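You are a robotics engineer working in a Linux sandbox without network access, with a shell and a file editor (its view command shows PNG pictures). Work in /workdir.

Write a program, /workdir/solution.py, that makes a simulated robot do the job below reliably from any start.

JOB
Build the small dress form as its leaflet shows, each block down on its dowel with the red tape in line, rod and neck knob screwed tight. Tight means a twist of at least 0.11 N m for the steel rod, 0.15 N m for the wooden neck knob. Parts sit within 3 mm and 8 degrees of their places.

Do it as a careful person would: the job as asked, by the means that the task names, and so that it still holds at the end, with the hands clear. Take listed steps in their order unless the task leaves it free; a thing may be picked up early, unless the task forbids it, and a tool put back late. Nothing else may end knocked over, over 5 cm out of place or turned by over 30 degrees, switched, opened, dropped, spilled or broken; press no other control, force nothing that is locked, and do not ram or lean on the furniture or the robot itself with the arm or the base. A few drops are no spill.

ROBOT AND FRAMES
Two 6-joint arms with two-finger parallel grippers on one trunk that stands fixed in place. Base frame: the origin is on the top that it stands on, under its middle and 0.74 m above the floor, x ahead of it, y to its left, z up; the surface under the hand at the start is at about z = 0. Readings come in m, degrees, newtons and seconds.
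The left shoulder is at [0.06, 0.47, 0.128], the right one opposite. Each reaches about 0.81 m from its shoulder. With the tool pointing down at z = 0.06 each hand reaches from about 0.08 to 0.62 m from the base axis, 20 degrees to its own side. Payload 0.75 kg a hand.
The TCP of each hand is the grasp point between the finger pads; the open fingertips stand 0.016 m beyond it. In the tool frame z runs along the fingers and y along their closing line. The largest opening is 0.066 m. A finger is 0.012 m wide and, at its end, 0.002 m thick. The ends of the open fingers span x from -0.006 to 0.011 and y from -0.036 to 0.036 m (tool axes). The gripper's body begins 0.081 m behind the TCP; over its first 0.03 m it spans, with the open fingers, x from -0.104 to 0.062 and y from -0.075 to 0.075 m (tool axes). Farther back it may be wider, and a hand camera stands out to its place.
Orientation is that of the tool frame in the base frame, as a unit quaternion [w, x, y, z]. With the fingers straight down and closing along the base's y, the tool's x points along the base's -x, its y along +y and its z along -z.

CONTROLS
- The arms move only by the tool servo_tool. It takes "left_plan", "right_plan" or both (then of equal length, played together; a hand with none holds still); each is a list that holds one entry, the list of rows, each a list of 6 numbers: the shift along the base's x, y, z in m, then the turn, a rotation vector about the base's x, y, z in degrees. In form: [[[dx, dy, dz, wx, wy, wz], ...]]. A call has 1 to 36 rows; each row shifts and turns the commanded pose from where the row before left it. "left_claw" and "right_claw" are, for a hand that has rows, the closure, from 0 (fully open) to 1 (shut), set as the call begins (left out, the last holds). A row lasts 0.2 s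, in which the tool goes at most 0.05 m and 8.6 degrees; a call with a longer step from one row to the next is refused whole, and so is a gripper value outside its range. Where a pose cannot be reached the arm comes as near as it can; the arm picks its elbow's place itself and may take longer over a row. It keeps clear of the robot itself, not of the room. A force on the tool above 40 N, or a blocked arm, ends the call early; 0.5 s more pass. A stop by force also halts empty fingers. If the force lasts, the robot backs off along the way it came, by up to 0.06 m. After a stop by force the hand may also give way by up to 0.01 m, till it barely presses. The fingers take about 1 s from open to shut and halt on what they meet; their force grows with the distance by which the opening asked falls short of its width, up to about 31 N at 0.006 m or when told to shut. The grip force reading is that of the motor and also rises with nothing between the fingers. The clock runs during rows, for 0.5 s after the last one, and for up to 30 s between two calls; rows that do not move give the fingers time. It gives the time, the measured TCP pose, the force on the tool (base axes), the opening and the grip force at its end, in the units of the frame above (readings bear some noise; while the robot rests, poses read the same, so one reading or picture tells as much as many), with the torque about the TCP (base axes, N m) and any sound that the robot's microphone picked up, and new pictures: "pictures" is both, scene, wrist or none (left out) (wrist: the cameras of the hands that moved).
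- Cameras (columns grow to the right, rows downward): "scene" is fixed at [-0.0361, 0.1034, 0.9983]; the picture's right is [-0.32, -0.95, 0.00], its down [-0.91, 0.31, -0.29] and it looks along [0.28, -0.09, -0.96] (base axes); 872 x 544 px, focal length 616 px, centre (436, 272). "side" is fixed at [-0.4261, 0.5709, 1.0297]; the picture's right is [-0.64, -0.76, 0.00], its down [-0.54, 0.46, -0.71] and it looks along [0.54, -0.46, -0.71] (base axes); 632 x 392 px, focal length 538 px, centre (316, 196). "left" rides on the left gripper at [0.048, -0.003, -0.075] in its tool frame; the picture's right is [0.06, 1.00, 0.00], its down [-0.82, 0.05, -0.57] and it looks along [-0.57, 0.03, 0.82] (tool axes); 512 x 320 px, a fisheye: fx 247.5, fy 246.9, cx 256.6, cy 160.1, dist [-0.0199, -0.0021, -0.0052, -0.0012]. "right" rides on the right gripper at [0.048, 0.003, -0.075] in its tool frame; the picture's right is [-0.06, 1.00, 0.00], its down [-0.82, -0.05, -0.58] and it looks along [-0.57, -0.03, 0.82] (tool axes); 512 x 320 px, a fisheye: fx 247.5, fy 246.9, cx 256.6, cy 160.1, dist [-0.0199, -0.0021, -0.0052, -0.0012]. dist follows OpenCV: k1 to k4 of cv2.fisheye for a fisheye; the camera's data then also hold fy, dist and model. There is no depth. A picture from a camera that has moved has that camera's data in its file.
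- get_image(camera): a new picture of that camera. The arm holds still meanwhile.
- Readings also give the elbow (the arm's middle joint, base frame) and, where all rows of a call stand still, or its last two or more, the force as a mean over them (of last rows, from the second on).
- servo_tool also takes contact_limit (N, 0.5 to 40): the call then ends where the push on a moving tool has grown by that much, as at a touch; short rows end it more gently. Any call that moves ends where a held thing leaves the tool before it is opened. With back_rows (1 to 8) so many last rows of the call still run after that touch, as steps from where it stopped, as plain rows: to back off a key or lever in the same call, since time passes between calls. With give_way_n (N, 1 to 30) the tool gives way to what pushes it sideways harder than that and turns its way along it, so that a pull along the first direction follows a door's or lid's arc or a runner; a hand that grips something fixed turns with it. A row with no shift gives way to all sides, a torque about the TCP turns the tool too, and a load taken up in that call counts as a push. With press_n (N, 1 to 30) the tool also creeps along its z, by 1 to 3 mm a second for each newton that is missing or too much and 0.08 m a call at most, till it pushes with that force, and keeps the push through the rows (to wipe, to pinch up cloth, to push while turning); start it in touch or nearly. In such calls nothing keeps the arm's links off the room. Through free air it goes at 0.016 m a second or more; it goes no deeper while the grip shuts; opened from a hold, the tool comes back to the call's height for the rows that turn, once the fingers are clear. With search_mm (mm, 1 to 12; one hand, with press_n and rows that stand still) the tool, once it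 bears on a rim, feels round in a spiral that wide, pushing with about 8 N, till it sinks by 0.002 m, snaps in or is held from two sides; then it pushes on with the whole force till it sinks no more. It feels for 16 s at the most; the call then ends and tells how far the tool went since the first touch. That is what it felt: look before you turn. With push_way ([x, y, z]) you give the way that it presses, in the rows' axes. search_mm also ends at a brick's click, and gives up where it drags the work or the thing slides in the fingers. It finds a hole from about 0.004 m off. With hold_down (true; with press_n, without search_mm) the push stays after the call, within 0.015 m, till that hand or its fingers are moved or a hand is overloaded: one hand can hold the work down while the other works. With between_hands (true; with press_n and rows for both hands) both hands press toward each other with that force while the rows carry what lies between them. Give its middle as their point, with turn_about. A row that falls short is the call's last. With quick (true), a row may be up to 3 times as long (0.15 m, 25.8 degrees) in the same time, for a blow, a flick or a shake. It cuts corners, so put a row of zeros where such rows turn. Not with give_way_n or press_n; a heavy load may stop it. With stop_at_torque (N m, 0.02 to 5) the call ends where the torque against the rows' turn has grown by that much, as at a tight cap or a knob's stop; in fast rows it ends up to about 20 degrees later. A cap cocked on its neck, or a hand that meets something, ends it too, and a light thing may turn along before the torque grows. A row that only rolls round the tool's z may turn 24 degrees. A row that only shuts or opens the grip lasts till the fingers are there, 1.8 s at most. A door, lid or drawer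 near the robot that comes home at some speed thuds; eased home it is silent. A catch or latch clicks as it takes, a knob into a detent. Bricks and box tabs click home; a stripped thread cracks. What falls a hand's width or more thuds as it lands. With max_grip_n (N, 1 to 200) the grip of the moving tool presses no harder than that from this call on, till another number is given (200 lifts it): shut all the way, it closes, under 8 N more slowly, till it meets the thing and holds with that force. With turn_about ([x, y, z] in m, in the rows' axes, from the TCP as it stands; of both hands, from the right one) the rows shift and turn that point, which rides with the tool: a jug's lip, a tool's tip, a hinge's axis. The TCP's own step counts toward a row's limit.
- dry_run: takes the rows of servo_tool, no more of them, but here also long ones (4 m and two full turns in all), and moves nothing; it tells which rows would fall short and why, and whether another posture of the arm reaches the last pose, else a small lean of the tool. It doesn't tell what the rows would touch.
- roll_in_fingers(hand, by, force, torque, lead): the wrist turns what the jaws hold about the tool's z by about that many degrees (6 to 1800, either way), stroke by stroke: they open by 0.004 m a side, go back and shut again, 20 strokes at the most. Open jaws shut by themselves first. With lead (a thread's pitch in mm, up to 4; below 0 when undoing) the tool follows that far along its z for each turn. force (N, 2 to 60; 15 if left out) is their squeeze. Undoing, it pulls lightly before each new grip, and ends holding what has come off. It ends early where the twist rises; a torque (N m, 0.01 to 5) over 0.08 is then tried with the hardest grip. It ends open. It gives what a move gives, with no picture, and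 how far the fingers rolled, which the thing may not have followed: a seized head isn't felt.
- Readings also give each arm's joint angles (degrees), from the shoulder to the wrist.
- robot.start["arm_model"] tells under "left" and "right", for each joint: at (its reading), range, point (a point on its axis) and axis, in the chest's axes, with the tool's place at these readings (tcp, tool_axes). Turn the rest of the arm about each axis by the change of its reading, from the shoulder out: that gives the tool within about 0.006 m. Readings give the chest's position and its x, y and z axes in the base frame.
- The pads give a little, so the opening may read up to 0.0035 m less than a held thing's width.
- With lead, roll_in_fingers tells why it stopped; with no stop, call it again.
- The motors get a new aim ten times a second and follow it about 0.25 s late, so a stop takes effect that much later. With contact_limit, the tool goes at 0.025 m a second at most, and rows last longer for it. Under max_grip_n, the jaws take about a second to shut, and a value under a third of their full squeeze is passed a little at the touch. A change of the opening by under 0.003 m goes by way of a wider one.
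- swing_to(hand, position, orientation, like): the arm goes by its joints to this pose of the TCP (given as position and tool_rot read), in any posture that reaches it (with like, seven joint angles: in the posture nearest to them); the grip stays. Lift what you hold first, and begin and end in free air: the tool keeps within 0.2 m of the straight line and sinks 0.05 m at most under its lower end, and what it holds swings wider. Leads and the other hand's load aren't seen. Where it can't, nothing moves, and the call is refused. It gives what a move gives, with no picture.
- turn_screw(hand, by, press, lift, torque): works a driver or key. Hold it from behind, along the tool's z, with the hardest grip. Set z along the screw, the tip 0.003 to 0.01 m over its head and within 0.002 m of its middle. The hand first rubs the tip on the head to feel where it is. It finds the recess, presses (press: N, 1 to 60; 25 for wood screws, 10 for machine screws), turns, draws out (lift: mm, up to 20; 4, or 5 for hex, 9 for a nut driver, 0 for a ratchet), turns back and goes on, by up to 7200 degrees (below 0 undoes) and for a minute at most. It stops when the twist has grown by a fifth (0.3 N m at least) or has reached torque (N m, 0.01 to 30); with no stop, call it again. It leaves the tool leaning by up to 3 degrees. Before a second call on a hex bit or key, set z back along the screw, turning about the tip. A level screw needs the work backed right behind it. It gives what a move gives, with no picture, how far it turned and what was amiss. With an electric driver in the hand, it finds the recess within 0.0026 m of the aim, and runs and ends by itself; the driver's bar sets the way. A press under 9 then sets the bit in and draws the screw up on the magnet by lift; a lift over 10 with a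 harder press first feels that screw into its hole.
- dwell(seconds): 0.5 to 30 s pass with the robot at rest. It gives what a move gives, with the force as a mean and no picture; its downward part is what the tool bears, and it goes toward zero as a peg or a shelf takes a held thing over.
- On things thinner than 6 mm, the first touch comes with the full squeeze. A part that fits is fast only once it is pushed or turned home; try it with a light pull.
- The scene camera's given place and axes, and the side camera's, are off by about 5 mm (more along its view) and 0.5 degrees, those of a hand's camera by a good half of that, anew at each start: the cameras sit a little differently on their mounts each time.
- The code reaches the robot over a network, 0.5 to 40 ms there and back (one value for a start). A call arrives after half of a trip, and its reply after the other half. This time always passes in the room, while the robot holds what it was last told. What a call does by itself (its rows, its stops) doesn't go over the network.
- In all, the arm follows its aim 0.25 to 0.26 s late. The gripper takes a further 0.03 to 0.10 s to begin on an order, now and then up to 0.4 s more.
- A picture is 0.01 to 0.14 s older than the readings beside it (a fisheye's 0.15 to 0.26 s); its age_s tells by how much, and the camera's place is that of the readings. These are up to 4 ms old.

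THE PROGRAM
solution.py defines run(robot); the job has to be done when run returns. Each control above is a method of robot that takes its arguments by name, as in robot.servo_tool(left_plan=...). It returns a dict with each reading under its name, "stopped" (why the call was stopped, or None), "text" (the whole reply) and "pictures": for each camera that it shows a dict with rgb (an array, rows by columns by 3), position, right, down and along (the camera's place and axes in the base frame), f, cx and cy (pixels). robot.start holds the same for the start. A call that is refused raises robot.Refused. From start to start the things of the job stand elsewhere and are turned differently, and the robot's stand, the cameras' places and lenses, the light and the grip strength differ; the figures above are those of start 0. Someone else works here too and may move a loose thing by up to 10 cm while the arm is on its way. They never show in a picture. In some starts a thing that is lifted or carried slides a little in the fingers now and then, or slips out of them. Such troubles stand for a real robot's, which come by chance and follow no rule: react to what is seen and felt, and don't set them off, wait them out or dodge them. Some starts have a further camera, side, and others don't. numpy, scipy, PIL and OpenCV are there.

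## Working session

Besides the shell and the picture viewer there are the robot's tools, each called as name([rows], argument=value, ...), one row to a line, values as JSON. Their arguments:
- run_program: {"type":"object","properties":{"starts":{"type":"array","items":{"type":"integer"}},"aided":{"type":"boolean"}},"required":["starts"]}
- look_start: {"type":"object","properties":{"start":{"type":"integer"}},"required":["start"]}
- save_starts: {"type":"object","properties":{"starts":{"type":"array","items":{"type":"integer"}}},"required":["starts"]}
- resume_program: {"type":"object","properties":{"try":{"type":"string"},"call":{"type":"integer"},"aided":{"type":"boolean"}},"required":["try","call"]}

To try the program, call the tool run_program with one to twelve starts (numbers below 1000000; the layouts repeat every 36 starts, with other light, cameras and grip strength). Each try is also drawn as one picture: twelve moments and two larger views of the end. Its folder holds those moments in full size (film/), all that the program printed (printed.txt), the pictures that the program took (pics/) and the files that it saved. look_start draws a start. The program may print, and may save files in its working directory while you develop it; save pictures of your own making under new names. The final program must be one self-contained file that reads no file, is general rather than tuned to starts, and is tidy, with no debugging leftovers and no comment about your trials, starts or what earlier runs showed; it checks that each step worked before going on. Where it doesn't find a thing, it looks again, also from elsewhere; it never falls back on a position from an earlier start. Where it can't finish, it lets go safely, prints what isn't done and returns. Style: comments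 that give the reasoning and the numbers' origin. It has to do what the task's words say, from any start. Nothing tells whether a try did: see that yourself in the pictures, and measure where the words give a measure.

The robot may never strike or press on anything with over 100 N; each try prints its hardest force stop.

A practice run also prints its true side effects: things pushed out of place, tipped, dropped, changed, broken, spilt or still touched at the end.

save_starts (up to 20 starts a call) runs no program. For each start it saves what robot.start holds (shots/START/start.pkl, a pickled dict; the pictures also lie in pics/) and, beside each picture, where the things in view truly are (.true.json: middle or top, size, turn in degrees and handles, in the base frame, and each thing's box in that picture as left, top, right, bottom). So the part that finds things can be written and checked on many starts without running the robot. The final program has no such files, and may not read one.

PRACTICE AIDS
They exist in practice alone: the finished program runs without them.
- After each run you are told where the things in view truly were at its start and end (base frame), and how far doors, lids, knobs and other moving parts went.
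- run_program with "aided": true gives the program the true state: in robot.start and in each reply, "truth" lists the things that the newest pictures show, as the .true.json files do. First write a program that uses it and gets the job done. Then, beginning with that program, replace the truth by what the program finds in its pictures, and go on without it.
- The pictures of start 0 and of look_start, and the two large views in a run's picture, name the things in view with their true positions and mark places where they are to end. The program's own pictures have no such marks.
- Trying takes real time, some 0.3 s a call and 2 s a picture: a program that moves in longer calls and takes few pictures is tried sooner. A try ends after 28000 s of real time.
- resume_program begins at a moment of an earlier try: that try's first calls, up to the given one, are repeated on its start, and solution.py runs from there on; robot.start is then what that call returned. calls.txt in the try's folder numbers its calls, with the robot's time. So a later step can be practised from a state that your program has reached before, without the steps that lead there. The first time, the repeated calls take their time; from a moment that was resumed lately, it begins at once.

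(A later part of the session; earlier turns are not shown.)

```bash
cd /workdir; cat > tools/lg.sh <<'EOF'
#!/bin/bash
# lg.sh run from to : compact log
sed -n "/$2/,/$3/p" /workdir/runs/$1/out.txt | grep -v settle | sed 's/  */ /g; s/\[ /[/g; s/np.float64//; s/ q6.* true/ true/' | awk '/register/{r=r " " substr($2,1,1) $3;next}{print substr($0,1,175) r; r=""}'
EOF
chmod +x tools/lg.sh; tools/lg.sh 022_start44 '== fit_rod' Traceback | head -70; echo; tools/lg.sh 022_start50 '== fit_rod' '== thread high' | grep -v "refit\|steer"
```

```text
== fit_rod rod call 275 sim 447 real 791 cpu 35 rss 249
 fetch riser right 55.0 [327.6 -226.4 12.8] None
 refit riser 0.66 [0.2 0.8 -1.2 0. -0. -0. ]
 gripped riser 0.0345 0.038 [-1.3 -1.7 -0.5 -0.2 0.2 -0.1]
 [286] servo_tool: stopped in row 5 (right hand): the held thing left the tool; the commanded pose is now the measured one ['stopped in row 5 (right hand): the held thing left
riser, attempt 1: the right arm stopped: stopped in row 5 (right hand): the held thing left the tool; the commanded pose is now the measured one
 refit foot 0.81 [-0.3 -0.9 0. -0. -0. 0. ]
 refit shoulder block 0.62 [-0.3 -0. 0.8 0.4 -0. 0.5]
 refit neck piece 0.61 [0. -0.4 -0.7 -0. 0. 0. ]
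 refit neck knob 0.58 [-0. -0.6 -0.4 0. -0. -0. ]
 refit riser 0.46 [0. -0.1 0. 0. -0.2 0.2]
 refit shoulder block 0.62 [-0. 0. 0.1 0. 0. -0.1]
 refit neck piece 0.61 [-0. 0. -0. 0. -0. -0.]
 refit neck knob 0.58 [-0. -0. -0. 0. -0. -0.]
 fetch riser right -90.0 [334.1 -186. 14.6] (array([300., -123., 19.]), (90.0))
 refit riser 0.63 [-0.7 1.2 0.1 0.2 0. -1.3]
 gripped riser 0.0342 0.038 [-0.2 -0.1 0.2 -0.1 0.1 0.2]
 hold riser [0.7, 0.7, 0.37, 0.23, 0.22] [0. 0.3 0.3 0.3 0. 0. ] vs truth [-0. 0.7 -0.3] yaw 0 tilt 90/90
 steer [1.3 0.1 2.5 -0.2 -0.1 -0. ] [-1.6, -0.1, 7.3]
 refit riser 0.69 [0.1 -3.2 -4. 7.6 0. 0. ]
 fetch riser left 55.0 [301.5 -126.2 15. ] None
 refit riser 0.66 [-0.5 -1. -2. -0.5 -0. 0.1]
 gripped riser 0.0346 0.038 [-1.3 2.1 -0.5 0.5 0.1 -0.1]
 hold riser [0.35, 0.46, 0.4, 0.2, 0.19] [-0.4 -7.9 -0.7 -14.8 1.7 0.2] vs truth [0.4 -1.6 -1.4] yaw -0 tilt 15/12 l0.4 s0.51 r0.69 r0.67
 hold riser [0.46, 0.29, 0.46, 0.18, 0.21] [-1.4 2.2 1.5 1.7 2.7 0. ] vs truth [-0.1 0.8 -0.2] yaw -0 tilt 3/3 l0.44 s0.53 r0.72 r0.57
 steer [-1.1 -0.8 0.5 -0.1 0.3 -0.1] [2.1, -4.0, 1.5]
 steer [0. -0. 1.5 0.1 0.2 -0.1] [1.5, -3.2, 2.5]
 [373] servo_tool: stopped in row 19 (left hand): the force on the tool passed its limit at 40 N (the readings are from after the stop); the commanded pose is now the measured
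riser, attempt 2: the left arm stopped: stopped in row 19 (left hand): the force on the tool passed its limit at 40 N (the readings are from after the stop); the commanded pos
 [374] servo_tool: stopped in row 15 (left hand): the held thing left the tool; the commanded pose is now the measured one ['stopped in row 15 (left hand): the held thing left
 refit foot 0.05 [-9. -0.7 -0. 0. 0. 0. ]
 refit foot 0.06 [-6.5 -1.8 0.3 8.6 5.5 -0. ]
 refit hip block 0.58 [0.1 -0.4 -0.3 0. -0. -0.2]
 refit high hip block 0.65 [-0.3 -0. -0.5 0.4 0.1 0.1]
 refit waist block 0.55 [-0.3 -0.2 0.3 1.1 -0. -1.1]
 refit bust block 0.56 [-0.4 -0.8 0.4 -0.5 -0.2 -1. ]
 refit shoulder block 0.64 [0.1 -0.3 -0.8 -0.4 -0.3 0.2]
 refit neck piece 0.68 [0.2 -0. 0.5 0. 0. -0. ]
 refit neck knob 0.64 [-0.2 0.3 0.6 -0. -0. 0. ]
 refit hip block 0.57 [-0. -0.1 0. 0. 0. -0.3]
 refit high hip block 0.65 [0. -0. -0. -0. -0. -0.]
 refit waist block 0.55 [0. -0.1 0. -0.2 0. -0.1]
 refit bust block 0.56 [0. -0. 0.1 -0. -0. -0. ]
 refit shoulder block 0.64 [-0. -0. -0. -0. 0.1 -0.1]
 refit neck piece 0.68 [-0. 0. 0. -0. -0. -0.]
 refit neck knob 0.63 [0. 0. 0. -0. 0. 0.]
 refit hip block 0.54 [1.4 1.4 -0.3 -0. -0. 0.5]
 refit high hip block 0.57 [0. 0.2 1.5 0.3 0.2 0.9]
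 refit waist block 0.54 [0. 0.1 1.5 -0.2 -0.3 0.6]
 refit bust block 0.52 [2.7 1.8 -1.6 1. -0.2 0.8]
 refit shoulder block 0.57 [0.4 0.5 0.7 0.2 -0.5 -0.1]
 refit neck piece 0.5 [0.4 -1. -2. -0. -0. 0. ]
 refit neck knob 0.56 [0.2 -0.5 -1.6 0. 0. -0. ]
 refit hip block 0.54 [0. 0. -0. -0. 0. 0.]
 refit high hip block 0.56 [-0.1 -0. 0.1 0. 0. 0. ]
 refit waist block 0.54 [-0. 0. 0. -0.1 -0.1 -0. ]
 refit bust block 0.52 [0.1 0. -0.2 0. -0.1 0. ]
 refit shoulder block 0.57 [0. -0. 0. 0. -0. 0.]
 refit neck piece 0.5 [0.3 -0.5 -0.8 0. -0. 0. ]
 refit neck knob 0.56 [0. -0.3 -0.5 0. -0. -0. ]
 refit hip block 0.52 [-1.1 -1. 1.7 0. 0. 0.3]
 refit high hip block 0.58 [0.4 -0.5 0. -0.5 -0.3 -0.8]
 refit waist block 0.55 [0.3 -0.1 -0.4 -0. 0.1 0.3]
 refit bust block 0.54 [-2.2 -1.3 2. -0.5 0.7 -0.7]
 refit shoulder block 0.6 [-0.1 -0.2 -1.1 0.1 0.8 -0.4]
 refit neck piece 0.61 [-0.5 1.6 2.6 0. 0. -0. ]
 refit neck knob 0.61 [0.2 0.7 1.3 -0. 0. 0. ]
 refit hip block 0.52 [-0. 0. 0.1 0. 0. 0. ]
 refit high hip block 0.58 [0. 0. 0. 0. -0. -0.]
 refit waist block 0.54 [0. -0. -0. 0. -0. 0.]

== fit_rod rod call 283 sim 450 real 776 cpu 39 rss 240
 fetch riser right 55.0 [106.3 -182.3 -0.6] None
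 gripped riser 0.0341 0.038 [0.3 -0.2 0.5 -0.2 -0.3 0. ]
 hold riser [0.26, 0.21, 0.22, 0.15, 0.15] [-2.9 -2.5 -2.6 5.4 1.4 0. ] vs truth [1.3 -5.3 -3.9] yaw 0 tilt 5/1 r0.43 s0.0 l0.46 l0.54
riser, attempt 1: the riser does not sit in the fingers as it should
 hold riser [0.51, 0.39, 0.49, 0.22, 0.31] [0. -1.7 0.6 -1.7 -0.4 0. ] vs truth [-1.9 -0.5 -0.3] yaw 0 tilt 2/2
 fetch riser right 55.0 [247.1 -292.8 9.8] None
 gripped riser 0.0362 0.038 [0.5 -1.1 -0.5 -0.3 0.1 -0. ]
 hold riser [0.41, 0.25, 0.41, 0.16, 0.17] [-1.3 -5.7 -1.3 1.7 -0.6 0. ] vs truth [0.8 -0.7 -2.4] yaw 0 tilt 2/2 r0.4 s0.0 l0.59 l0.45
 hold riser [0.37, 0.28, 0.29, 0.14, 0.15] [-0.4 0.8 0.2 1.2 -1.4 -0. ] vs truth [0.1 -0.2 -2.1] yaw 0 tilt 2/1 r0.34 s0.01 l0.55 l0.49 l0.55
 hold riser [0.47, 0.3, 0.47, 0.15, 0.17] [1.9 -0.1 2.1 -1. 0.7 0. ] vs truth [0.1 -0.4 0.6] yaw 0 tilt 1/1 r0.5 s0.79 l0.73 l0.74
 above 1.6 seat 0.046 [1.5 3.6 79.6] true [0. 1.] z 0.047 yaw -65.0 tilt 1 rod -59.0 foot 103.0 0
 yaw 0.52 -3.4 []
== thread riser call 383 sim 610 real 1041 cpu 45 rss 240
 fetch hip block left 0.0 [293. 91.3 9.9] (array([282., 156., 12.]), (0.0))
 gripped hip block 0.0544 0.05632 [-0.7 -0.9 1.2 -0.2 -0.1 -0. ]
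 hold hip block [0.6, 0.44, 0.35, 0.25, 0.24] [-1.1 1.3 0.8 1.2 1.2 -1.2] vs truth [-0.2 0.8 -1.1] yaw -1 tilt 2/0
 fetch hip block left 55.0 [282.5 157.5 9.6] None
 gripped hip block 0.0547 0.05632 [-0.7 -0.9 1. 0.1 0.2 0.1]
 hold hip block [0.33, 0.24, 0.25, 0.08, 0.12] [1.2 1. 0.7 -0.9 -2. -0.4] vs truth [2.7 -1. -1.4] yaw -1 tilt 2/1 l0.16 s0.0 r0.53 r0.46 r0.66
hip block, attempt 1: the hip block does not sit in the fingers as it should
 hold hip block [0.35, 0.24, 0.21, 0.19, 0.13] [-1.5 0.1 -2.2 -5.5 1.2 2.5] vs truth [1.1 2.8 -2.9] yaw 2 tilt 5/0
 fetch hip block left 55.0 [299.8 155.3 11.8] None
 gripped hip block 0.0548 0.05632 [0.3 -0.1 -0.5 -0. 0.1 -0.1]
 hold hip block [0.41, 0.31, 0.32, 0.1, 0.11] [1.6 2.5 2.4 1. -1.7 -1.3] vs truth [2.2 -0.5 0.7] yaw -2 tilt 2/0 l0.11 s0.0 r0.74 r0.56 r0.69
 hold hip block [0.53, 0.25, 0.42, 0.21, 0.22] [-0. -0.8 -0.6 0.1 0.7 0.8] vs truth [2.2 0. 0.7] yaw -1 tilt 1/1 l0.29 s0.85 r0.48 r0.59
 above 1.7 seat 0.078 [1. 2.4 107. ] true [-1. -1.] z 0.079 yaw 83.0 tilt 1 rod -59.0 foot 103.0 0
 yaw 0.52 0.8 [1]
== thread hip block call 494 sim 814 real 1422 cpu 68 rss 240
 fetch high hip block left -38.0 [321.4 363.2 5.2] (array([300., 156., 12.]), (0.0))
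 gripped high hip block 0.05 0.04806 [0.3 0.4 0.1 -0.1 0.1 -0.1]
 hold high hip block [0.64, 0.64, 0.35, 0.24, 0.3] [0.3 -1. 0.3 -0.8 0. -0.1] vs truth [2.5 -1. -0.8] yaw 0 tilt 1/0
 fetch high hip block right 55.0 [301.3 157.5 10.4] None
 gripped high hip block 0.0503 0.04806 [0.3 -1.5 0.2 -0.2 0.1 -0.2]
 hold high hip block [0.57, 0.29, 0.39, 0.16, 0.19] [-3.5 0.5 -1.4 -0.4 0.8 0.7] vs truth [1. -0.6 -2. ] yaw -0 tilt 1/1 r0.15 s0.0 l0.55 l0.58 l0.59
 hold high hip block [0.4, 0.32, 0.29, 0.15, 0.16] [-1. 0.3 -1.4 -0.4 1.3 1.5] vs truth [0.7 -0.4 -3.5] yaw 2 tilt 1/1 r0.2 s0.0 l0.57 l0.58 l0.58
 hold high hip block [0.33, 0.2, 0.32, 0.14, 0.13] [-0.7 0.3 0.8 -1.9 2.4 1.8] vs truth [-0.3 1.2 -3.2] yaw 3 tilt 3/1 r0.67 s0.48 l0.45 l0.39
high hip block, attempt 1: the high hip block does not sit in the fingers as it should
 on form high hip block 0.62 [0.6 0.4 -3.3 0.2 0.5 -5.7]
 gripped high hip block 0.0507 0.04806 [0.5 -0.5 1.1 -0.3 0. 0.2]
 hold high hip block [0.48, 0.25, 0.41, 0.16, 0.15] [-1.3 1. -0.9 2.6 -0.4 0.8] vs truth [0.3 -1.6 -2. ] yaw -1 tilt 2/1 l0.5 s0.6 r0.44 r0.48
 above -1.0 seat 0.116 [0.8 4.4 143.4] true [-1. 1.] z 0.117 yaw 84.0 tilt 1 rod -59.0 foot 103.0 0
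 yaw 0.5 0.4 [0, 1]
== thread high hip block call 613 sim 1024 real 1760 cpu 82 rss 240
```

View /workdir/runs/022_start44/film.png

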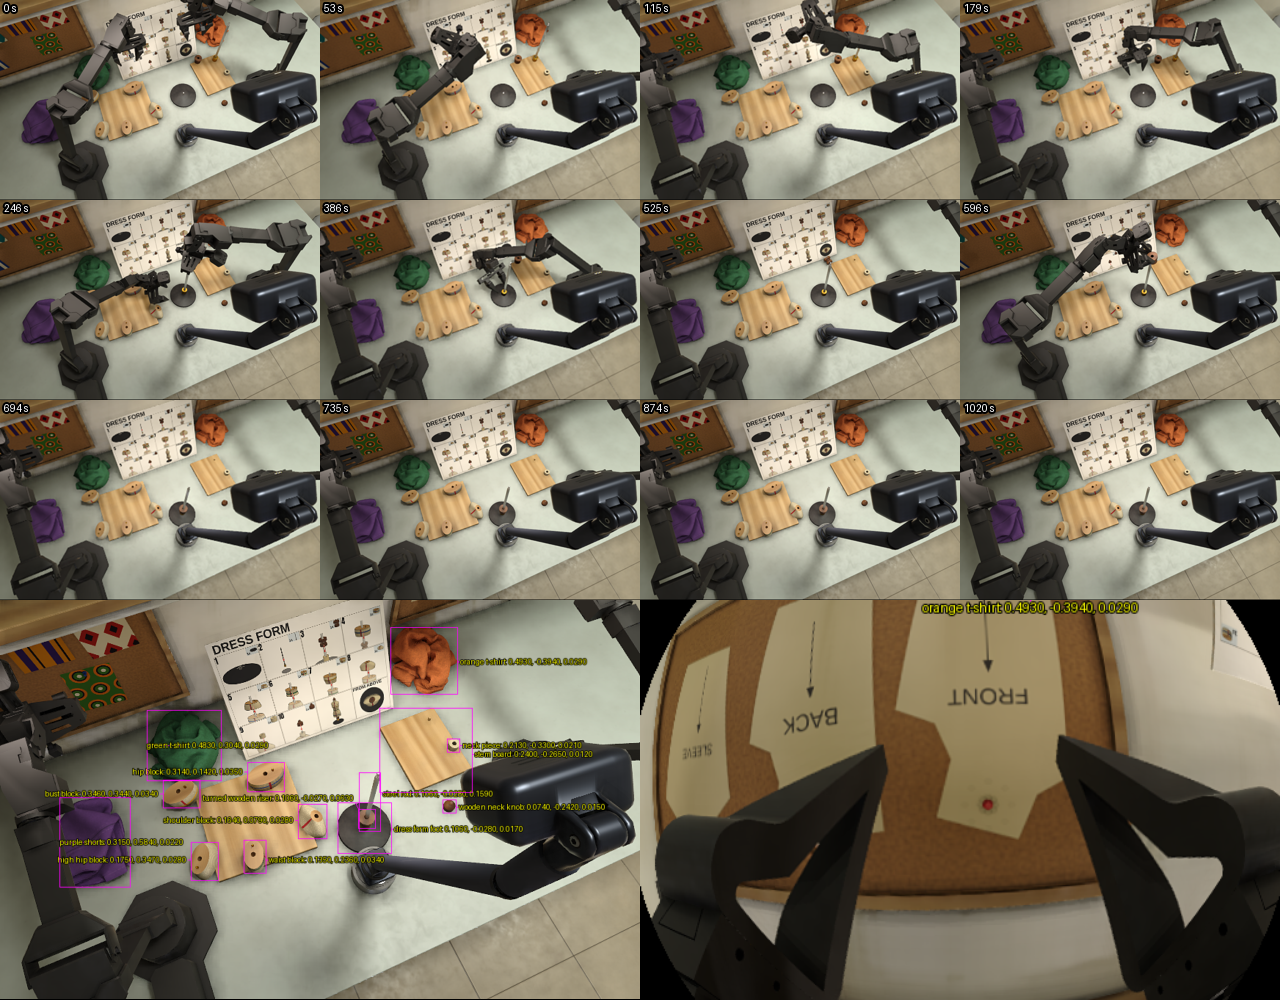

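```bash
cd /workdir; wc -l src/*.py; cat src/a_geometry.py src/b_camera.py
```

```text
  150 src/a_geometry.py
  218 src/b_camera.py
  266 src/c_arm.py
  135 src/d_parts.py
   91 src/e_sight.py
  213 src/e_spot.py
  106 src/f_plan.py
  300 src/g_bench.py
  414 src/h_build.py
 1893 total
"""Builds the small dress form: rod into the foot, riser, five blocks, neck piece, neck knob.

The motors' readings are some degrees off, while a bore has to meet the rod within 2 mm. So the
robot first calibrates its arms and cameras from its own pictures. It then finds each part by
fitting the part's outline to several pictures at once, and plans each grasp and path against a
model of what it has found. Each step is looked at afterwards and done again if it did not work.

Lengths are in m, angles in degrees. A pose is a 4 x 4 matrix; most functions take stacks of them.
"""
import contextlib
import copy
import itertools

import cv2
import numpy as np
from scipy.sparse import coo_matrix
from scipy.sparse.csgraph import connected_components
from scipy.spatial.transform import Rotation

X, Y, Z = 0, 1, 2


class Trouble(Exception):
    """A step did not work; the text says what was seen or felt."""


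class Hopeless(Exception):
    """Trying again would not help."""


# ---------------------------------------------------------------------------------- geometry

def turn(axis, degrees):
    angle = np.radians(degrees)
    pose = np.tile(np.eye(4), np.shape(angle) + (1, 1))
    i, j = (axis + 1) % 3, (axis + 2) % 3
    pose[..., i, i] = pose[..., j, j] = np.cos(angle)
    pose[..., j, i] = np.sin(angle)
    pose[..., i, j] = -np.sin(angle)
    return pose


def shift(x=0.0, y=0.0, z=0.0):
    by = np.stack(np.broadcast_arrays(x, y, z), -1)
    pose = np.tile(np.eye(4), by.shape[:-1] + (1, 1))
    pose[..., :3, 3] = by
    return pose


def inverse(pose):
    return np.linalg.inv(pose)


def carry(pose, points):
    """Points (n x 3) given in the pose's own axes, in the outer ones."""
    return points @ np.swapaxes(pose[..., :3, :3], -1, -2) + pose[..., None, :3, 3]


def nudge(pose, step):
    """The pose after a shift and a turn about its own origin, both in the outer axes."""
    step = np.asarray(step, float)
    out = shift(*(pose[:3, 3] + step[..., :3]).T)
    out[..., :3, :3] = Rotation.from_rotvec(step[..., 3:], degrees=True).as_matrix() @ pose[:3, :3]
    return out


def between(first, second):
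    """The step that nudges the first pose onto the second."""
    spin = second[..., :3, :3] @ np.swapaxes(first[..., :3, :3], -1, -2)
    return np.concatenate([second[..., :3, 3] - first[..., :3, 3],
                           Rotation.from_matrix(spin).as_rotvec(degrees=True)], -1)


def length(vectors):
    return np.sqrt(np.einsum('...i,...i->...', vectors, vectors))


def unit(vectors):
    return vectors / (length(vectors)[..., None] + 1e-12)


def crosser(vectors):
    """The matrices that take the cross product with these vectors from the left."""
    return np.cross(np.eye(3), vectors[..., None, :])


def yaw_of(pose):
    return np.degrees(np.arctan2(pose[..., 1, 0], pose[..., 0, 0]))


def lean_of(pose):
    return np.degrees(np.arccos(np.clip(pose[..., 2, 2], -1, 1)))


def wrapped(degrees):
    return (degrees + 180) % 360 - 180


# -------------------------------------------------------------------------------- kinematics

# Link lengths and joint ranges as robot.start["arm_model"] gives them, without its fixed third
# joint. The left arm counts its three rolling joints the other way round.
UPPER_ARM = np.array([0.05955, 0.0, 0.3])
FOREARM, WRIST_TO_TCP = 0.3, 0.19974
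JOINT_AXES = (Z, Y, Y, Z, Y, Z)
JOINT_SIGNS = {'left': np.array([-1, 1, 1, -1, 1, -1]), 'right': np.ones(6)}
# A few degrees inside the ranges, and away from the straight elbow (11 degrees) and the straight
# wrist (0), where the robot's own solver could swing into another posture.
JOINT_LOW = np.array([-170, -90, 23, -165, 14, -168])
JOINT_HIGH = np.array([170, 67, 168, 165, 122, 168])


def link_poses(shoulder, angles):
    """The poses of the six links, each with its origin on its joint's axis, and of the tool."""
    reaches = (shoulder, None, UPPER_ARM, (0, 0, FOREARM), None, None)
    pose, poses = np.eye(4), []
    for k, (axis, reach) in enumerate(zip(JOINT_AXES, reaches)):
        joint = turn(axis, angles[..., k])
        if reach is not None:
            joint[..., :3, 3] = reach
        pose = pose @ joint
        poses.append(pose)
    return poses + [pose @ shift(z=WRIST_TO_TCP)]


def joint_angles(shoulder, tool):
    """Angles that reach the tool's pose with the elbow up and the wrist bent; nan out of reach."""
    wrist = tool[..., :3, 3] - WRIST_TO_TCP * tool[..., :3, 2] - shoulder
    upper, crook = length(UPPER_ARM), np.arctan2(UPPER_ARM[X], UPPER_ARM[Z])
    cosine = (length(wrist) ** 2 - upper ** 2 - FOREARM ** 2) / (2 * upper * FOREARM)
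    bend = np.arccos(np.where(np.abs(cosine) <= 1, cosine, np.nan))
    waist = np.arctan2(wrist[..., Y], wrist[..., X])
    lift = (np.arctan2(length(wrist[..., :2]), wrist[..., Z])
            - np.arctan2(FOREARM * np.sin(bend), upper + FOREARM * cosine))
    rest = turn(Y, -np.degrees(lift + bend)) @ turn(Z, -np.degrees(waist)) @ tool
    return np.degrees(np.stack([
        waist, lift - crook, bend + crook, np.arctan2(rest[..., 1, 2], rest[..., 0, 2]),
        np.arccos(np.clip(rest[..., 2, 2], -1, 1)), np.arctan2(rest[..., 2, 1], -rest[..., 2, 0])], -1))


def joint_room(angles):
    """Degrees to the nearest joint limit; negative where there is no such posture."""
    return np.nan_to_num(np.minimum(angles - JOINT_LOW, JOINT_HIGH - angles).min(-1), nan=-99)


def pointing(heading, tilt):
    """The tool pointing down, then tilted so that the fingers swing out toward the heading."""
    return turn(Z, heading) @ turn(Y, 180 - np.asarray(tilt))


# ----------------------------------------------------------------------------------- cameras

class Camera:
    """A lens, where it is mounted and, for a hand's camera, the arm that carries it."""

    def __init__(self, name, picture, arm=None):
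        self.name, self.arm = name, arm
        self.focal = np.array([picture['f'], picture.get('fy', picture['f'])])
        self.centre = np.array([picture['cx'], picture['cy']]) - 0.5  # to pixel indices
        self.fisheye = picture.get('dist')
        self.size = np.array(picture['rgb'].shape[1::-1])
        pose = shift(*picture['position'])
        axes = np.array([picture['right'], picture['down'], picture['along']]).T
        pose[:3, :3] = Rotation.from_matrix(axes).as_matrix()
        self.given_mount = inverse(arm.tool_at(arm.motors)) @ pose if arm else pose
        self.mount_error = np.zeros(6)

    @property
    def mount(self):
        return nudge(self.given_mount, self.mount_error)

    def _stretch(self, angle):
        k, a2 = self.fisheye, angle * angle
        return 1 + a2 * (k[0] + a2 * (k[1] + a2 * (k[2] + a2 * k[3])))

    def pixels(self, points):
        """Where points in the camera's axes are seen."""
        if self.fisheye is None:
            scale = 1 / np.maximum(points[..., Z], 1e-3)
        else:
            aside = length(points[..., :2]) + 1e-12
            angle = np.arctan2(aside, points[..., Z])
            scale = angle * self._stretch(np.minimum(angle, 1.3)) / aside
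        return points[..., :2] * scale[..., None] * self.focal + self.centre

    def rays(self, pixels):
        """Unit rays in the camera's axes."""
        flat = (pixels - self.centre) / self.focal
        ahead = np.ones(flat.shape[:-1])
        if self.fisheye is not None:
            angle = seen = length(flat) + 1e-12
            for _ in range(8):
                angle = seen / self._stretch(np.minimum(angle, 1.3))
            ahead = seen / np.tan(angle)
        return unit(np.concatenate([flat, ahead[..., None]], -1))


class View:
    """One picture, the motor angles at its moment and the balls that stand for the arms in it."""

    def __init__(self, camera, rgb, screens):
        self.camera, self.rgb, self.screens = camera, rgb, screens
        self.motors = camera.arm.motors if camera.arm else None
        self.jitter = np.zeros(6)  # what the motors' counting steps leave of this pose's error
        self.corners = None
        self.place()

    def place(self):
        """Works the camera's pose out from the calibration as it stands."""
        arm = self.camera.arm
        carrier = arm.tool_at(self.motors + arm.offsets) if arm else np.eye(4)
        self.pose = nudge(carrier @ self.camera.mount, self.jitter)
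        self.eye, self.clear_to = self.pose[:3, 3], None

    def pixels(self, points):
        return self.camera.pixels((points - self.eye) @ self.pose[:3, :3])

    def shows(self, points):
        """Which points are in the picture and not behind an arm."""
        if self.clear_to is None:
            columns, rows = (np.arange(1, size, 3) for size in self.camera.size)
            rays = self.camera.rays(np.stack(np.meshgrid(columns, rows), -1))
            clear_to = np.where(rays[..., Z] > 0.55, 9.0, 0)  # a fisheye's corners are black
            for middle, radius in zip((self.screens[:, :3] - self.eye) @ self.pose[:3, :3], self.screens[:, 3]):
                rim = np.sqrt(max(middle @ middle - (radius + 0.002) ** 2, 0))
                if rim > 0.02:  # nearer than that is only the camera's own housing
                    clear_to[(rays @ middle > rim) & (clear_to > rim)] = rim
            self.clear_to = np.pad(clear_to, 1)
        cell = np.clip(self.pixels(points) / 3 + 1, 0, np.array(self.clear_to.shape[::-1]) - 1).astype(int)
        return length(points - self.eye) + 0.002 < self.clear_to[cell[..., 1], cell[..., 0]]

    def find_corners(self):
        """SIFT features as rays and descriptors; none on the black fingers, which ride along."""
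        grey = cv2.cvtColor(self.rgb, cv2.COLOR_RGB2GRAY)
        dark = cv2.morphologyEx(np.uint8(grey < 45), cv2.MORPH_OPEN, np.ones((11, 11)))
        sift = cv2.SIFT_create(900, contrastThreshold=0.02, enable_precise_upscale=True)
        spots, looks = sift.detectAndCompute(grey, 1 - cv2.dilate(dark, np.ones((15, 15))))
        if looks is None:
            looks = np.zeros((0, 128), np.float32)
        pixels = np.array([spot.pt for spot in spots]).reshape(-1, 2)
        self.corners = self.camera.rays(pixels), np.sqrt(looks / (looks.sum(1, keepdims=True) + 1e-6))


# ------------------------------------------------------------------------------- calibration

# Expected sizes of the errors: the task's figures for the cameras and, for the joints, its
# "2 to 6 degrees" at the hand, most of which arises in the wrist.
JOINT_DOUBT = [1.5, 0.7, 0.7, 4.0, 1.5, 2.0]
HAND_MOUNT_DOUBT = [0.003] * 3 + [0.25] * 3
FIXED_MOUNT_DOUBT = [0.006, 0.006, 0.012] + [0.5] * 3
JITTER_DOUBT = [0.0004] * 3 + [0.07] * 3


def matched_corners(first, second):
    """Index pairs of the features that look alike and agree on one motion of the camera."""
    (rays1, looks1), (rays2, looks2) = first.corners, second.corners
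    none = np.zeros((0, 2), int)
    if min(len(rays1), len(rays2)) < 15:
        return none
    unlike = 2 - 2 * looks1 @ looks2.T
    rows = np.arange(len(rays1))
    best, mutual = unlike.argmin(1), unlike.argmin(0)
    nearest = unlike[rows, best]
    unlike[rows, best] = 4
    clear = (nearest < 0.6 * unlike.min(1)) & (mutual[best] == rows)
    pairs = np.c_[rows, best][clear]
    if len(pairs) < 15:
        return none
    a, b = rays1[pairs[:, 0]], rays2[pairs[:, 1]]
    _, agree = cv2.findEssentialMat(a[:, :2] / a[:, 2:], b[:, :2] / b[:, 2:], np.eye(3),
                                    cv2.RANSAC, 0.99, 0.004, 60)
    return none if agree is None or agree.sum() < 12 else pairs[agree.ravel() > 0]


def sightings(views):
    """Features seen in three views or more, as rows of view number, point number and ray."""
    for view in views:
        if view.corners is None:
            view.find_corners()
    counts = [len(view.corners[0]) for view in views]
    first = np.cumsum([0] + counts)
    links = np.vstack([matched_corners(views[i], views[j]) + first[[i, j]]
                       for i, j in itertools.combinations(range(len(views)), 2)])
    graph = coo_matrix((np.ones(len(links)), links.T), (first[-1], first[-1]))
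    point = connected_components(graph, directed=False)[1]
    seen_in = np.repeat(np.arange(len(views)), counts)
    times = np.bincount(point)
    in_views = np.bincount(np.unique(np.c_[point, seen_in], axis=0)[:, 0])
    keep = ((in_views >= 3) & (in_views >= 0.9 * times))[point]
    rays = np.vstack([view.corners[0] for view in views])
    return seen_in[keep], np.unique(point[keep], return_inverse=True)[1], rays[keep]


def summed(index, values, count):
    """Sums of the values that share an index."""
    picker = coo_matrix((np.ones(len(index)), (index, np.arange(len(index)))), (count, len(index)))
    return (picker @ values.reshape(len(index), -1)).reshape((count,) + values.shape[1:])


def view_levers(views, unknowns):
    """How each view's pose (m, radians) answers to each unknown (m, degrees)."""
    column = {id(values): k for k, (values, _) in enumerate(unknowns)}
    to_radians = np.diag([1, 1, 1] + [np.radians(1)] * 3)
    levers = np.zeros((len(views), 6, len(unknowns), 6))
    for lever, view in zip(levers, views):
        arm, carrier = view.camera.arm, np.eye(3)
        if arm:
            links = link_poses(arm.shoulder, view.motors + arm.offsets)
            carrier = links[-1][:3, :3]
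            for k, (link, axis) in enumerate(zip(links, JOINT_AXES)):
                spin = np.radians(link[:3, axis])
                lever[:, column[id(arm.offsets)], k] = np.r_[np.cross(spin, view.eye - link[:3, 3]), spin]
            lever[:, column[id(view.jitter)]] = to_radians
        lever[:, column[id(view.camera.mount_error)]] = np.kron(np.eye(2), carrier) @ to_radians
    return levers.reshape(6 * len(views), -1)


def calibrate(views):
    """Bundle adjustment of the joints' offsets, the cameras' mounts and the features' places.

    Returns the places of the features that fit."""
    cameras = list(dict.fromkeys(view.camera for view in views))
    unknowns = [(c.mount_error, HAND_MOUNT_DOUBT if c.arm else FIXED_MOUNT_DOUBT) for c in cameras]
    unknowns += [(c.arm.offsets, JOINT_DOUBT) for c in cameras if c.arm]
    unknowns += [(view.jitter, JITTER_DOUBT) for view in views if view.camera.arm]
    trust = np.concatenate([doubt for _, doubt in unknowns]) ** -2.0
    seen_in, point, own_rays = sightings(views)
    if len(point) < 300:
        raise Trouble('the pictures share too few features to calibrate the arms')
    n, m = len(views), point.max() + 1
    focal = np.array([view.camera.focal[0] for view in views])[seen_in]
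    places = None
    # The tolerance (pixels) shrinks from that of the raw readings to that of the features.
    for tolerance in [30] * 3 + [10] * 3 + [3] * 4 + [1] * 5 + [0.6] * 5:
        poses = np.array([view.pose for view in views])[seen_in]
        eyes, rays = poses[:, :3, 3], np.einsum('nij,nj->ni', poses[:, :3, :3], own_rays)
        if places is None:
            across = np.eye(3) * 1.001 - rays[:, :, None] * rays[:, None]
            near = across @ (eyes + 0.4 * rays)[..., None]
            places = np.linalg.solve(summed(point, across, m), summed(point, near, m))[..., 0]
        toward, distance = unit(places[point] - eyes), length(places[point] - eyes)
        miss = length(toward - rays) * focal
        weight = focal / np.hypot(tolerance, miss)
        error = (toward - rays) * weight[:, None]
        by_place = (np.eye(3) - toward[:, :, None] * toward[:, None]) * (weight / distance)[:, None, None]
        by_pose = np.concatenate([-by_place, crosser(rays) * weight[:, None, None]], 2)
        # The places are eliminated first (Schur complement), which leaves a small system.
        give = np.linalg.inv(summed(point, by_place.mT @ by_place, m) + 100 * np.eye(3))
        place_pull = summed(point, by_place.mT @ error[..., None], m)
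        coupling = summed(point * n + seen_in, by_place.mT @ by_pose, m * n)
        coupling = coupling.reshape(m, n, 3, 6).transpose(0, 2, 1, 3).reshape(m, 3, 6 * n)
        passed = (give @ coupling).reshape(3 * m, 6 * n)
        stiffness = np.einsum('ab,aij->aibj', np.eye(n), summed(seen_in, by_pose.mT @ by_pose, n))
        stiffness = stiffness.reshape(6 * n, 6 * n) - coupling.reshape(3 * m, 6 * n).T @ passed
        pull = summed(seen_in, by_pose.mT @ error[..., None], n).ravel() - passed.T @ place_pull.ravel()
        levers = view_levers(views, unknowns)
        now = np.concatenate([values for values, _ in unknowns])
        step = -np.linalg.solve(levers.T @ stiffness @ levers + np.diag(trust), levers.T @ pull + trust * now)
        places = places - (give @ place_pull)[..., 0] - (passed @ (levers @ step)).reshape(m, 3)
        for (values, _), change in zip(unknowns, step.reshape(-1, 6)):
            values += change
        for view in views:
            view.place()
    if np.median(miss) > 1:
        raise Trouble('the pictures do not agree on a calibration of the arms')
    return places[np.bincount(point, miss < 1) >= 3]
```

```bash
cd /workdir; cat src/c_arm.py
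```

```text
# ---------------------------------------------------------------------------------- the arms

FULL_OPENING = 0.066
# The arm's weight as masses at the elbow, wrist and fingers, the degrees by which each joint gives
# per metre of their leverage, and those by which friction makes it trail its aim (plus 0.3 of its
# sag). They are fitted to aims and readings at rest, which they match to 0.2 degrees.
MASSES, SOFTNESS = np.array([2.3, 1.1, 1.0]), np.array([0, 0.8, 0.8, 2.5, 2.0, 0])
FRICTION_LAG = np.array([0.2, 0.25, 0.25, 0.06, 0.06, 0.2])

# The hand as balls (x, y, z, radius) in the tool's axes, after the task's spans: the slide bar,
# the hand camera, the bracket on the side opposite to it, and the motors up to the wrist.
PALM_BALLS = np.array(
    [(x, y, -0.097, 0.019) for x in (-0.014, 0.018) for y in np.linspace(-0.06, 0.06, 5)]
    + [(0.052, 0, -0.083, 0.012)]
    + [(x, y, z, 0.016) for x, z in ((-0.094, -0.109), (-0.075, -0.12)) for y in (-0.011, 0.011)]
    + [(-0.085, 0, -0.137, 0.028), (-0.045, 0, -0.14, 0.026),
       (0, 0, -0.135, 0.033), (0, 0, -0.168, 0.04), (0, 0, -0.2, 0.04)])


def hand_balls(opening):
    """The fingers are wedges, 10 mm wide at the tip, that widen and thicken toward the palm."""
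    back = np.array([0.002, 0.008, 0.016, 0.026, 0.039, 0.055, 0.073])
    radius = 0.0022 + 0.135 * back
    edges = (-0.002 - 0.19 * back + radius, 0.008 + 0.28 * back - radius)
    finger = np.vstack([np.c_[x, radius, 0.016 - back, radius] for x in edges]
                       + [(0.013, 0.016, -0.045, 0.009), (0.022, 0.018, -0.059, 0.011)])
    finger[:, Y] += opening / 2
    return np.vstack([finger, finger * (1, -1, 1, 1), PALM_BALLS])


class Solid:
    """An obstacle: a box whose upright edges may be rounded, up to a full cylinder."""

    def __init__(self, pose, size, rounding=0.0):
        self.into, self.half, self.rounding = inverse(pose), np.array(size) / 2, rounding

    def distance(self, points):
        out = np.abs(points @ self.into[:3, :3].T + self.into[:3, 3]) - self.half
        x, y, z = out[..., X] + self.rounding, out[..., Y] + self.rounding, out[..., Z]
        flat = np.hypot(x.clip(0), y.clip(0)) + np.maximum(x, y).clip(None, 0) - self.rounding
        return np.hypot(flat.clip(0), z.clip(0)) + np.maximum(flat, z).clip(None, 0)


class Ball:
    def __init__(self, middle, radius):
        self.middle, self.radius = middle, radius

    def distance(self, points):
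        return length(points - self.middle) - self.radius


def gap(balls, solids):
    """The least distance between a set of balls (or each of a stack of sets) and the solids."""
    return np.min([(s.distance(balls[..., :3]) - balls[..., 3]).min(-1) for s in solids], 0)


def gap_between(balls, others):
    square = ((balls[..., :3] ** 2).sum(-1)[..., None] + (others[:, :3] ** 2).sum(-1)
              - 2 * balls[..., :3] @ others[:, :3].T)
    return (np.sqrt(square.clip(0)) - balls[..., 3:] - others[:, 3]).min((-1, -2))


def carry_balls(pose, balls):
    middles = carry(pose, balls[:, :3])
    return np.concatenate([middles, np.broadcast_to(balls[:, 3:], middles.shape[:-1] + (1,))], -1)


class Arm:
    """One arm. Its poses and angles are the true ones, the motors' plus the calibrated offsets."""

    def __init__(self, robot, hand):
        self.robot, self.hand = robot, hand
        self.shoulder = np.round(np.add(robot.start['arm_model'][hand]['point'][1],
                                        robot.start['chest position']), 3)
        self.offsets = np.zeros(6)
        self.other = None
        self.held, self.hold = None, None  # the part in the fingers and its pose in the tool's axes
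        self.read(robot.start)
        # The robot never tells its commanded pose, so that is estimated and then followed row by row.
        self.aim, self.bias = self.tool_at(self.motors - self.sag(self.motors)), np.zeros(6)
        self.camera = Camera(hand, robot.start['pictures'][hand], self)

    def read(self, reply):
        angles = np.delete(reply[self.hand + '_joint angles'], 2) * JOINT_SIGNS[self.hand]
        # The angles come rounded to 0.1 degrees; the position, given to 0.1 mm, refines them.
        places = self.tool_at(angles + np.r_[np.zeros((1, 6)), 0.01 * np.eye(6)])[:, :3, 3]
        lever = (places[1:] - places[0]) / 0.01
        miss = reply[self.hand + '_position'] - places[0]
        self.motors = angles + lever @ np.linalg.solve(lever.T @ lever + 1e-5 * np.eye(3), miss)
        self.opening = reply[self.hand + '_grip_width']
        self.force, self.moment = reply[self.hand + '_contact_force'], reply[self.hand + '_moment']

    def twist(self, point):
        """The torque on the hand about the upright line through the point."""
        return self.moment[Z] + np.cross(self.tool[:3, 3] - point, self.force)[Z]

    def sag(self, angles):
        links = link_poses(self.shoulder, angles[..., None, :] + 0.01 * np.eye(7, 6))
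        energy = np.stack([pose[..., Z, 3] for pose in (links[2], links[3], links[6])], -1) @ MASSES
        return SOFTNESS * (energy[..., 6:] - energy[..., :6]) / np.radians(0.01)

    def tool_at(self, angles):
        return link_poses(self.shoulder, angles)[-1]

    def angles_for(self, tool):
        return joint_angles(self.shoulder, tool)

    @property
    def angles(self):
        return self.motors + self.offsets

    @property
    def tool(self):
        return self.tool_at(self.angles)

    def balls(self, angles=None, opening=None, laden=True):
        links = link_poses(self.shoulder, self.angles if angles is None else angles)
        hand = hand_balls(self.opening if opening is None else opening)
        if laden and self.held:
            hand = np.vstack([hand, carry_balls(self.hold, self.held.shape.balls)])
        forearm = np.array([(0, 0, z, 0.04) for z in np.linspace(0, 0.27, 8)])
        upper_arm = np.array([(0, 0, z, 0.045) for z in np.linspace(0.15, 0.29, 4)])
        return np.concatenate([carry_balls(links[-1], hand), carry_balls(links[2], forearm),
                               carry_balls(links[1], upper_arm)], -2)

    def call(self, control, **arguments):
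        reply = getattr(self.robot, control)(**arguments)
        self.read(reply)
        self.other.read(reply)
        return reply

    def send(self, aims, **options):
        """Plays the aims as rows, split where they would be too long.

        Returns whether a stop on torque ended it; any other early end raises Trouble."""
        starts = np.concatenate([[self.aim], aims[:-1]])
        steps = between(starts, aims)
        rolls = np.abs((steps[:, 3:] * starts[:, :3, Z]).sum(1)) > length(steps[:, 3:]) - 1e-6
        counts = np.maximum(length(steps[:, :3]) / 0.048, length(steps[:, 3:]) / np.where(rolls, 23, 8.4))
        aims = np.concatenate([nudge(start, np.linspace(0, 1, int(count) + 2)[1:, None] * step)
                               for start, step, count in zip(starts, steps, counts)])
        for k in range(0, len(aims), 36):
            poses = np.concatenate([[self.aim], aims[k:k + 36]])
            rows = between(poses[:-1], poses[1:]).tolist()
            reply = self.call('servo_tool', **{self.hand + '_plan': [rows]}, **options)
            self.aim = poses[-1]
            if reply['stopped'] or 'out of reach' in reply['text']:
                # The aim is now the pose at the stop, from which the arm has sunk a little.
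                self.aim = self.tool_at(self.motors - 0.2 * self.sag(self.motors))
                if 'stop_at_torque' in options and 'left the tool' not in str(reply['stopped']):
                    return True
                raise Trouble(f"the {self.hand} arm stopped: {reply['stopped'] or 'out of reach'}")
        return False

    def follow(self, path, learn=True):
        """Goes through the angles, one row each, aiming ahead of each joint by its sag and friction lag.

        In free air, what is left of the error is learnt: as a bias of the joints, which holds only
        nearby, and after long moves as an error in the estimate of the aim."""
        far = learn and np.abs(path[-1] - self.angles).max() > 30
        if far:
            self.bias = np.zeros(6)
        steps, sag = np.diff(np.vstack([self.angles, path]), axis=0), self.sag(path)
        ahead = (FRICTION_LAG + 0.3 * np.abs(sag)) * np.clip(steps / 0.08, -1, 1)
        self.send(self.tool_at(path - self.offsets - sag + self.bias + ahead))
        if far:
            self.aim = nudge(self.aim, 0.2 * between(self.tool_at(path[-1]), self.tool))
        if learn:
            self.bias = np.clip(self.bias + (0.4 if far else 0.6) * np.clip(path[-1] - self.angles, -1, 1), -3, 3)

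    def travel(self, corners, pace=0.028, learn=True):
        """Along straight lines of joint angles, at most `pace` a row, easing in and out."""
        corners = np.vstack([self.angles, corners])
        path = np.vstack([corners[:1]] + [np.linspace(a, b, 9)[1:] for a, b in zip(corners, corners[1:])])
        tools = self.tool_at(path)
        steps = between(tools[:-1], tools[1:])
        effort = np.max([length(steps[:, :3]) / pace, length(steps[:, 3:]) / 6.5,
                         np.abs(np.diff(path, axis=0)).max(1) / 9], 0)
        effort = np.r_[0, np.cumsum(effort + 1e-9)]
        rows = int(effort[-1]) + (2 if effort[-1] > 0.5 else 1)
        share = np.ones(rows)
        share[[0, -1]] = 0.5
        at = np.cumsum(share) / share.sum() * effort[-1]
        self.follow(np.stack([np.interp(at, effort, joint) for joint in path.T], -1), learn)

    def line(self, tool, pace=0.012, learn=True, start=None):
        """Moves the tool straight to the pose, along the line from `start` if that is given."""
        start = self.tool if start is None else start
        step = between(start, tool)
        count = int(length(step[:3]) / 0.008 + length(step[3:]) / 4) + 1
        path = self.angles_for(nudge(start, np.linspace(0, 1, count + 1)[1:, None] * step))
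        if joint_room(path).min() < -3:
            raise Trouble(f'the {self.hand} arm cannot reach along that line')
        self.travel(path, pace, learn)

    def settle(self, tool, within=0.0006):
        """Closes in on a pose in free air; what counts is the underside of a held part."""
        spot = self.hold if self.held else np.eye(4)
        for attempt in range(10):
            miss = between(self.tool @ spot, tool @ spot)
            print('        settle', miss * MM) if attempt > 3 else None  #DEV
            if length(miss[:3] * (1, 1, 0.5)) < within * (1 + attempt / 6) and length(miss[3:]) < 0.7:
                return
            self.line(tool)

    def backed_off(self, tool, by):
        """The tool drawn back along its fingers by that much, or as far as the arm can."""
        tools = tool @ shift(z=-np.linspace(0, by, 11))
        return tools[np.cumprod(joint_room(self.angles_for(tools[1:])) > 0).sum()]

    def relax(self):
        """Stops pushing on whatever holds the hand back."""
        self.follow(self.angles[None], learn=False)

    def roll(self, to, pace=22, **options):
        """Turns the last joint alone, to that angle; clockwise, seen from the wrist, if it grows."""
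        by = to - self.angles[5]
        return self.send(self.aim @ turn(Z, np.linspace(0, by, int(abs(by) / pace) + 2)[1:]), **options)

    def grip(self, opening):
        closure = float(np.clip(1 - opening / FULL_OPENING, 0, 1))
        self.send(np.array([self.aim] * 5), **{self.hand + '_claw': closure})


def find_route(start, goal, detours, room, dice):
    """Corners of a path of joint angles that keeps 20 mm clear: straight, or by the first free one
    of the detours, or else as RRT-Connect finds it.

    room(angles) gives the clearance. Near its ends the path may be as tight as they are."""
    tight = room(np.array([start, goal])) - 0.002

    def free(a, b):
        path = np.linspace(a, b, int(np.abs(b - a).max() / 1.5) + 2)
        away = np.abs(path[:, None] - [start, goal]).max(-1)
        return (room(path) >= np.minimum(0.02, (tight + 0.0004 * away).min(-1))).all()

    for detour in [[]] + detours:
        corners = [start, *detour, goal]
        if all(free(a, b) for a, b in zip(corners, corners[1:])):
            return corners[1:]
    low = np.maximum(JOINT_LOW, np.minimum(start, goal) - 45)
    high = np.minimum(JOINT_HIGH, np.maximum(start, goal) + 45)
    trees = [[[start]], [[goal]]]  # each node is the whole branch that leads to it

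    def nearest(tree, angles):
        return tree[np.argmin(length((np.array([b[-1] for b in tree]) - angles) * [3, 3, 2, 1, 1, 0.5]))]

    for k in range(1500):
        target = dice.uniform(low, high)
        branch = nearest(trees[k % 2], target)
        node = branch[-1] + (target - branch[-1]) * min(1, dice.uniform(5, 40) / length(target - branch[-1]))
        if not free(branch[-1], node):
            continue
        trees[k % 2].append(branch + [node])
        facing = nearest(trees[1 - k % 2], node)
        if free(node, facing[-1]):
            path = (branch + [node] + facing[::-1])[::-1 if k % 2 else 1]
            for _ in range(40):
                i, j = np.sort(dice.choice(len(path) - 1, 2, replace=False))
                a, b = (path[c] + dice.random() * (path[c + 1] - path[c]) for c in (i, j))
                if free(a, b):
                    path[i + 1:j + 1] = [a, b]
            return path[1:]
    raise Trouble('there is no free path for the arm')
```

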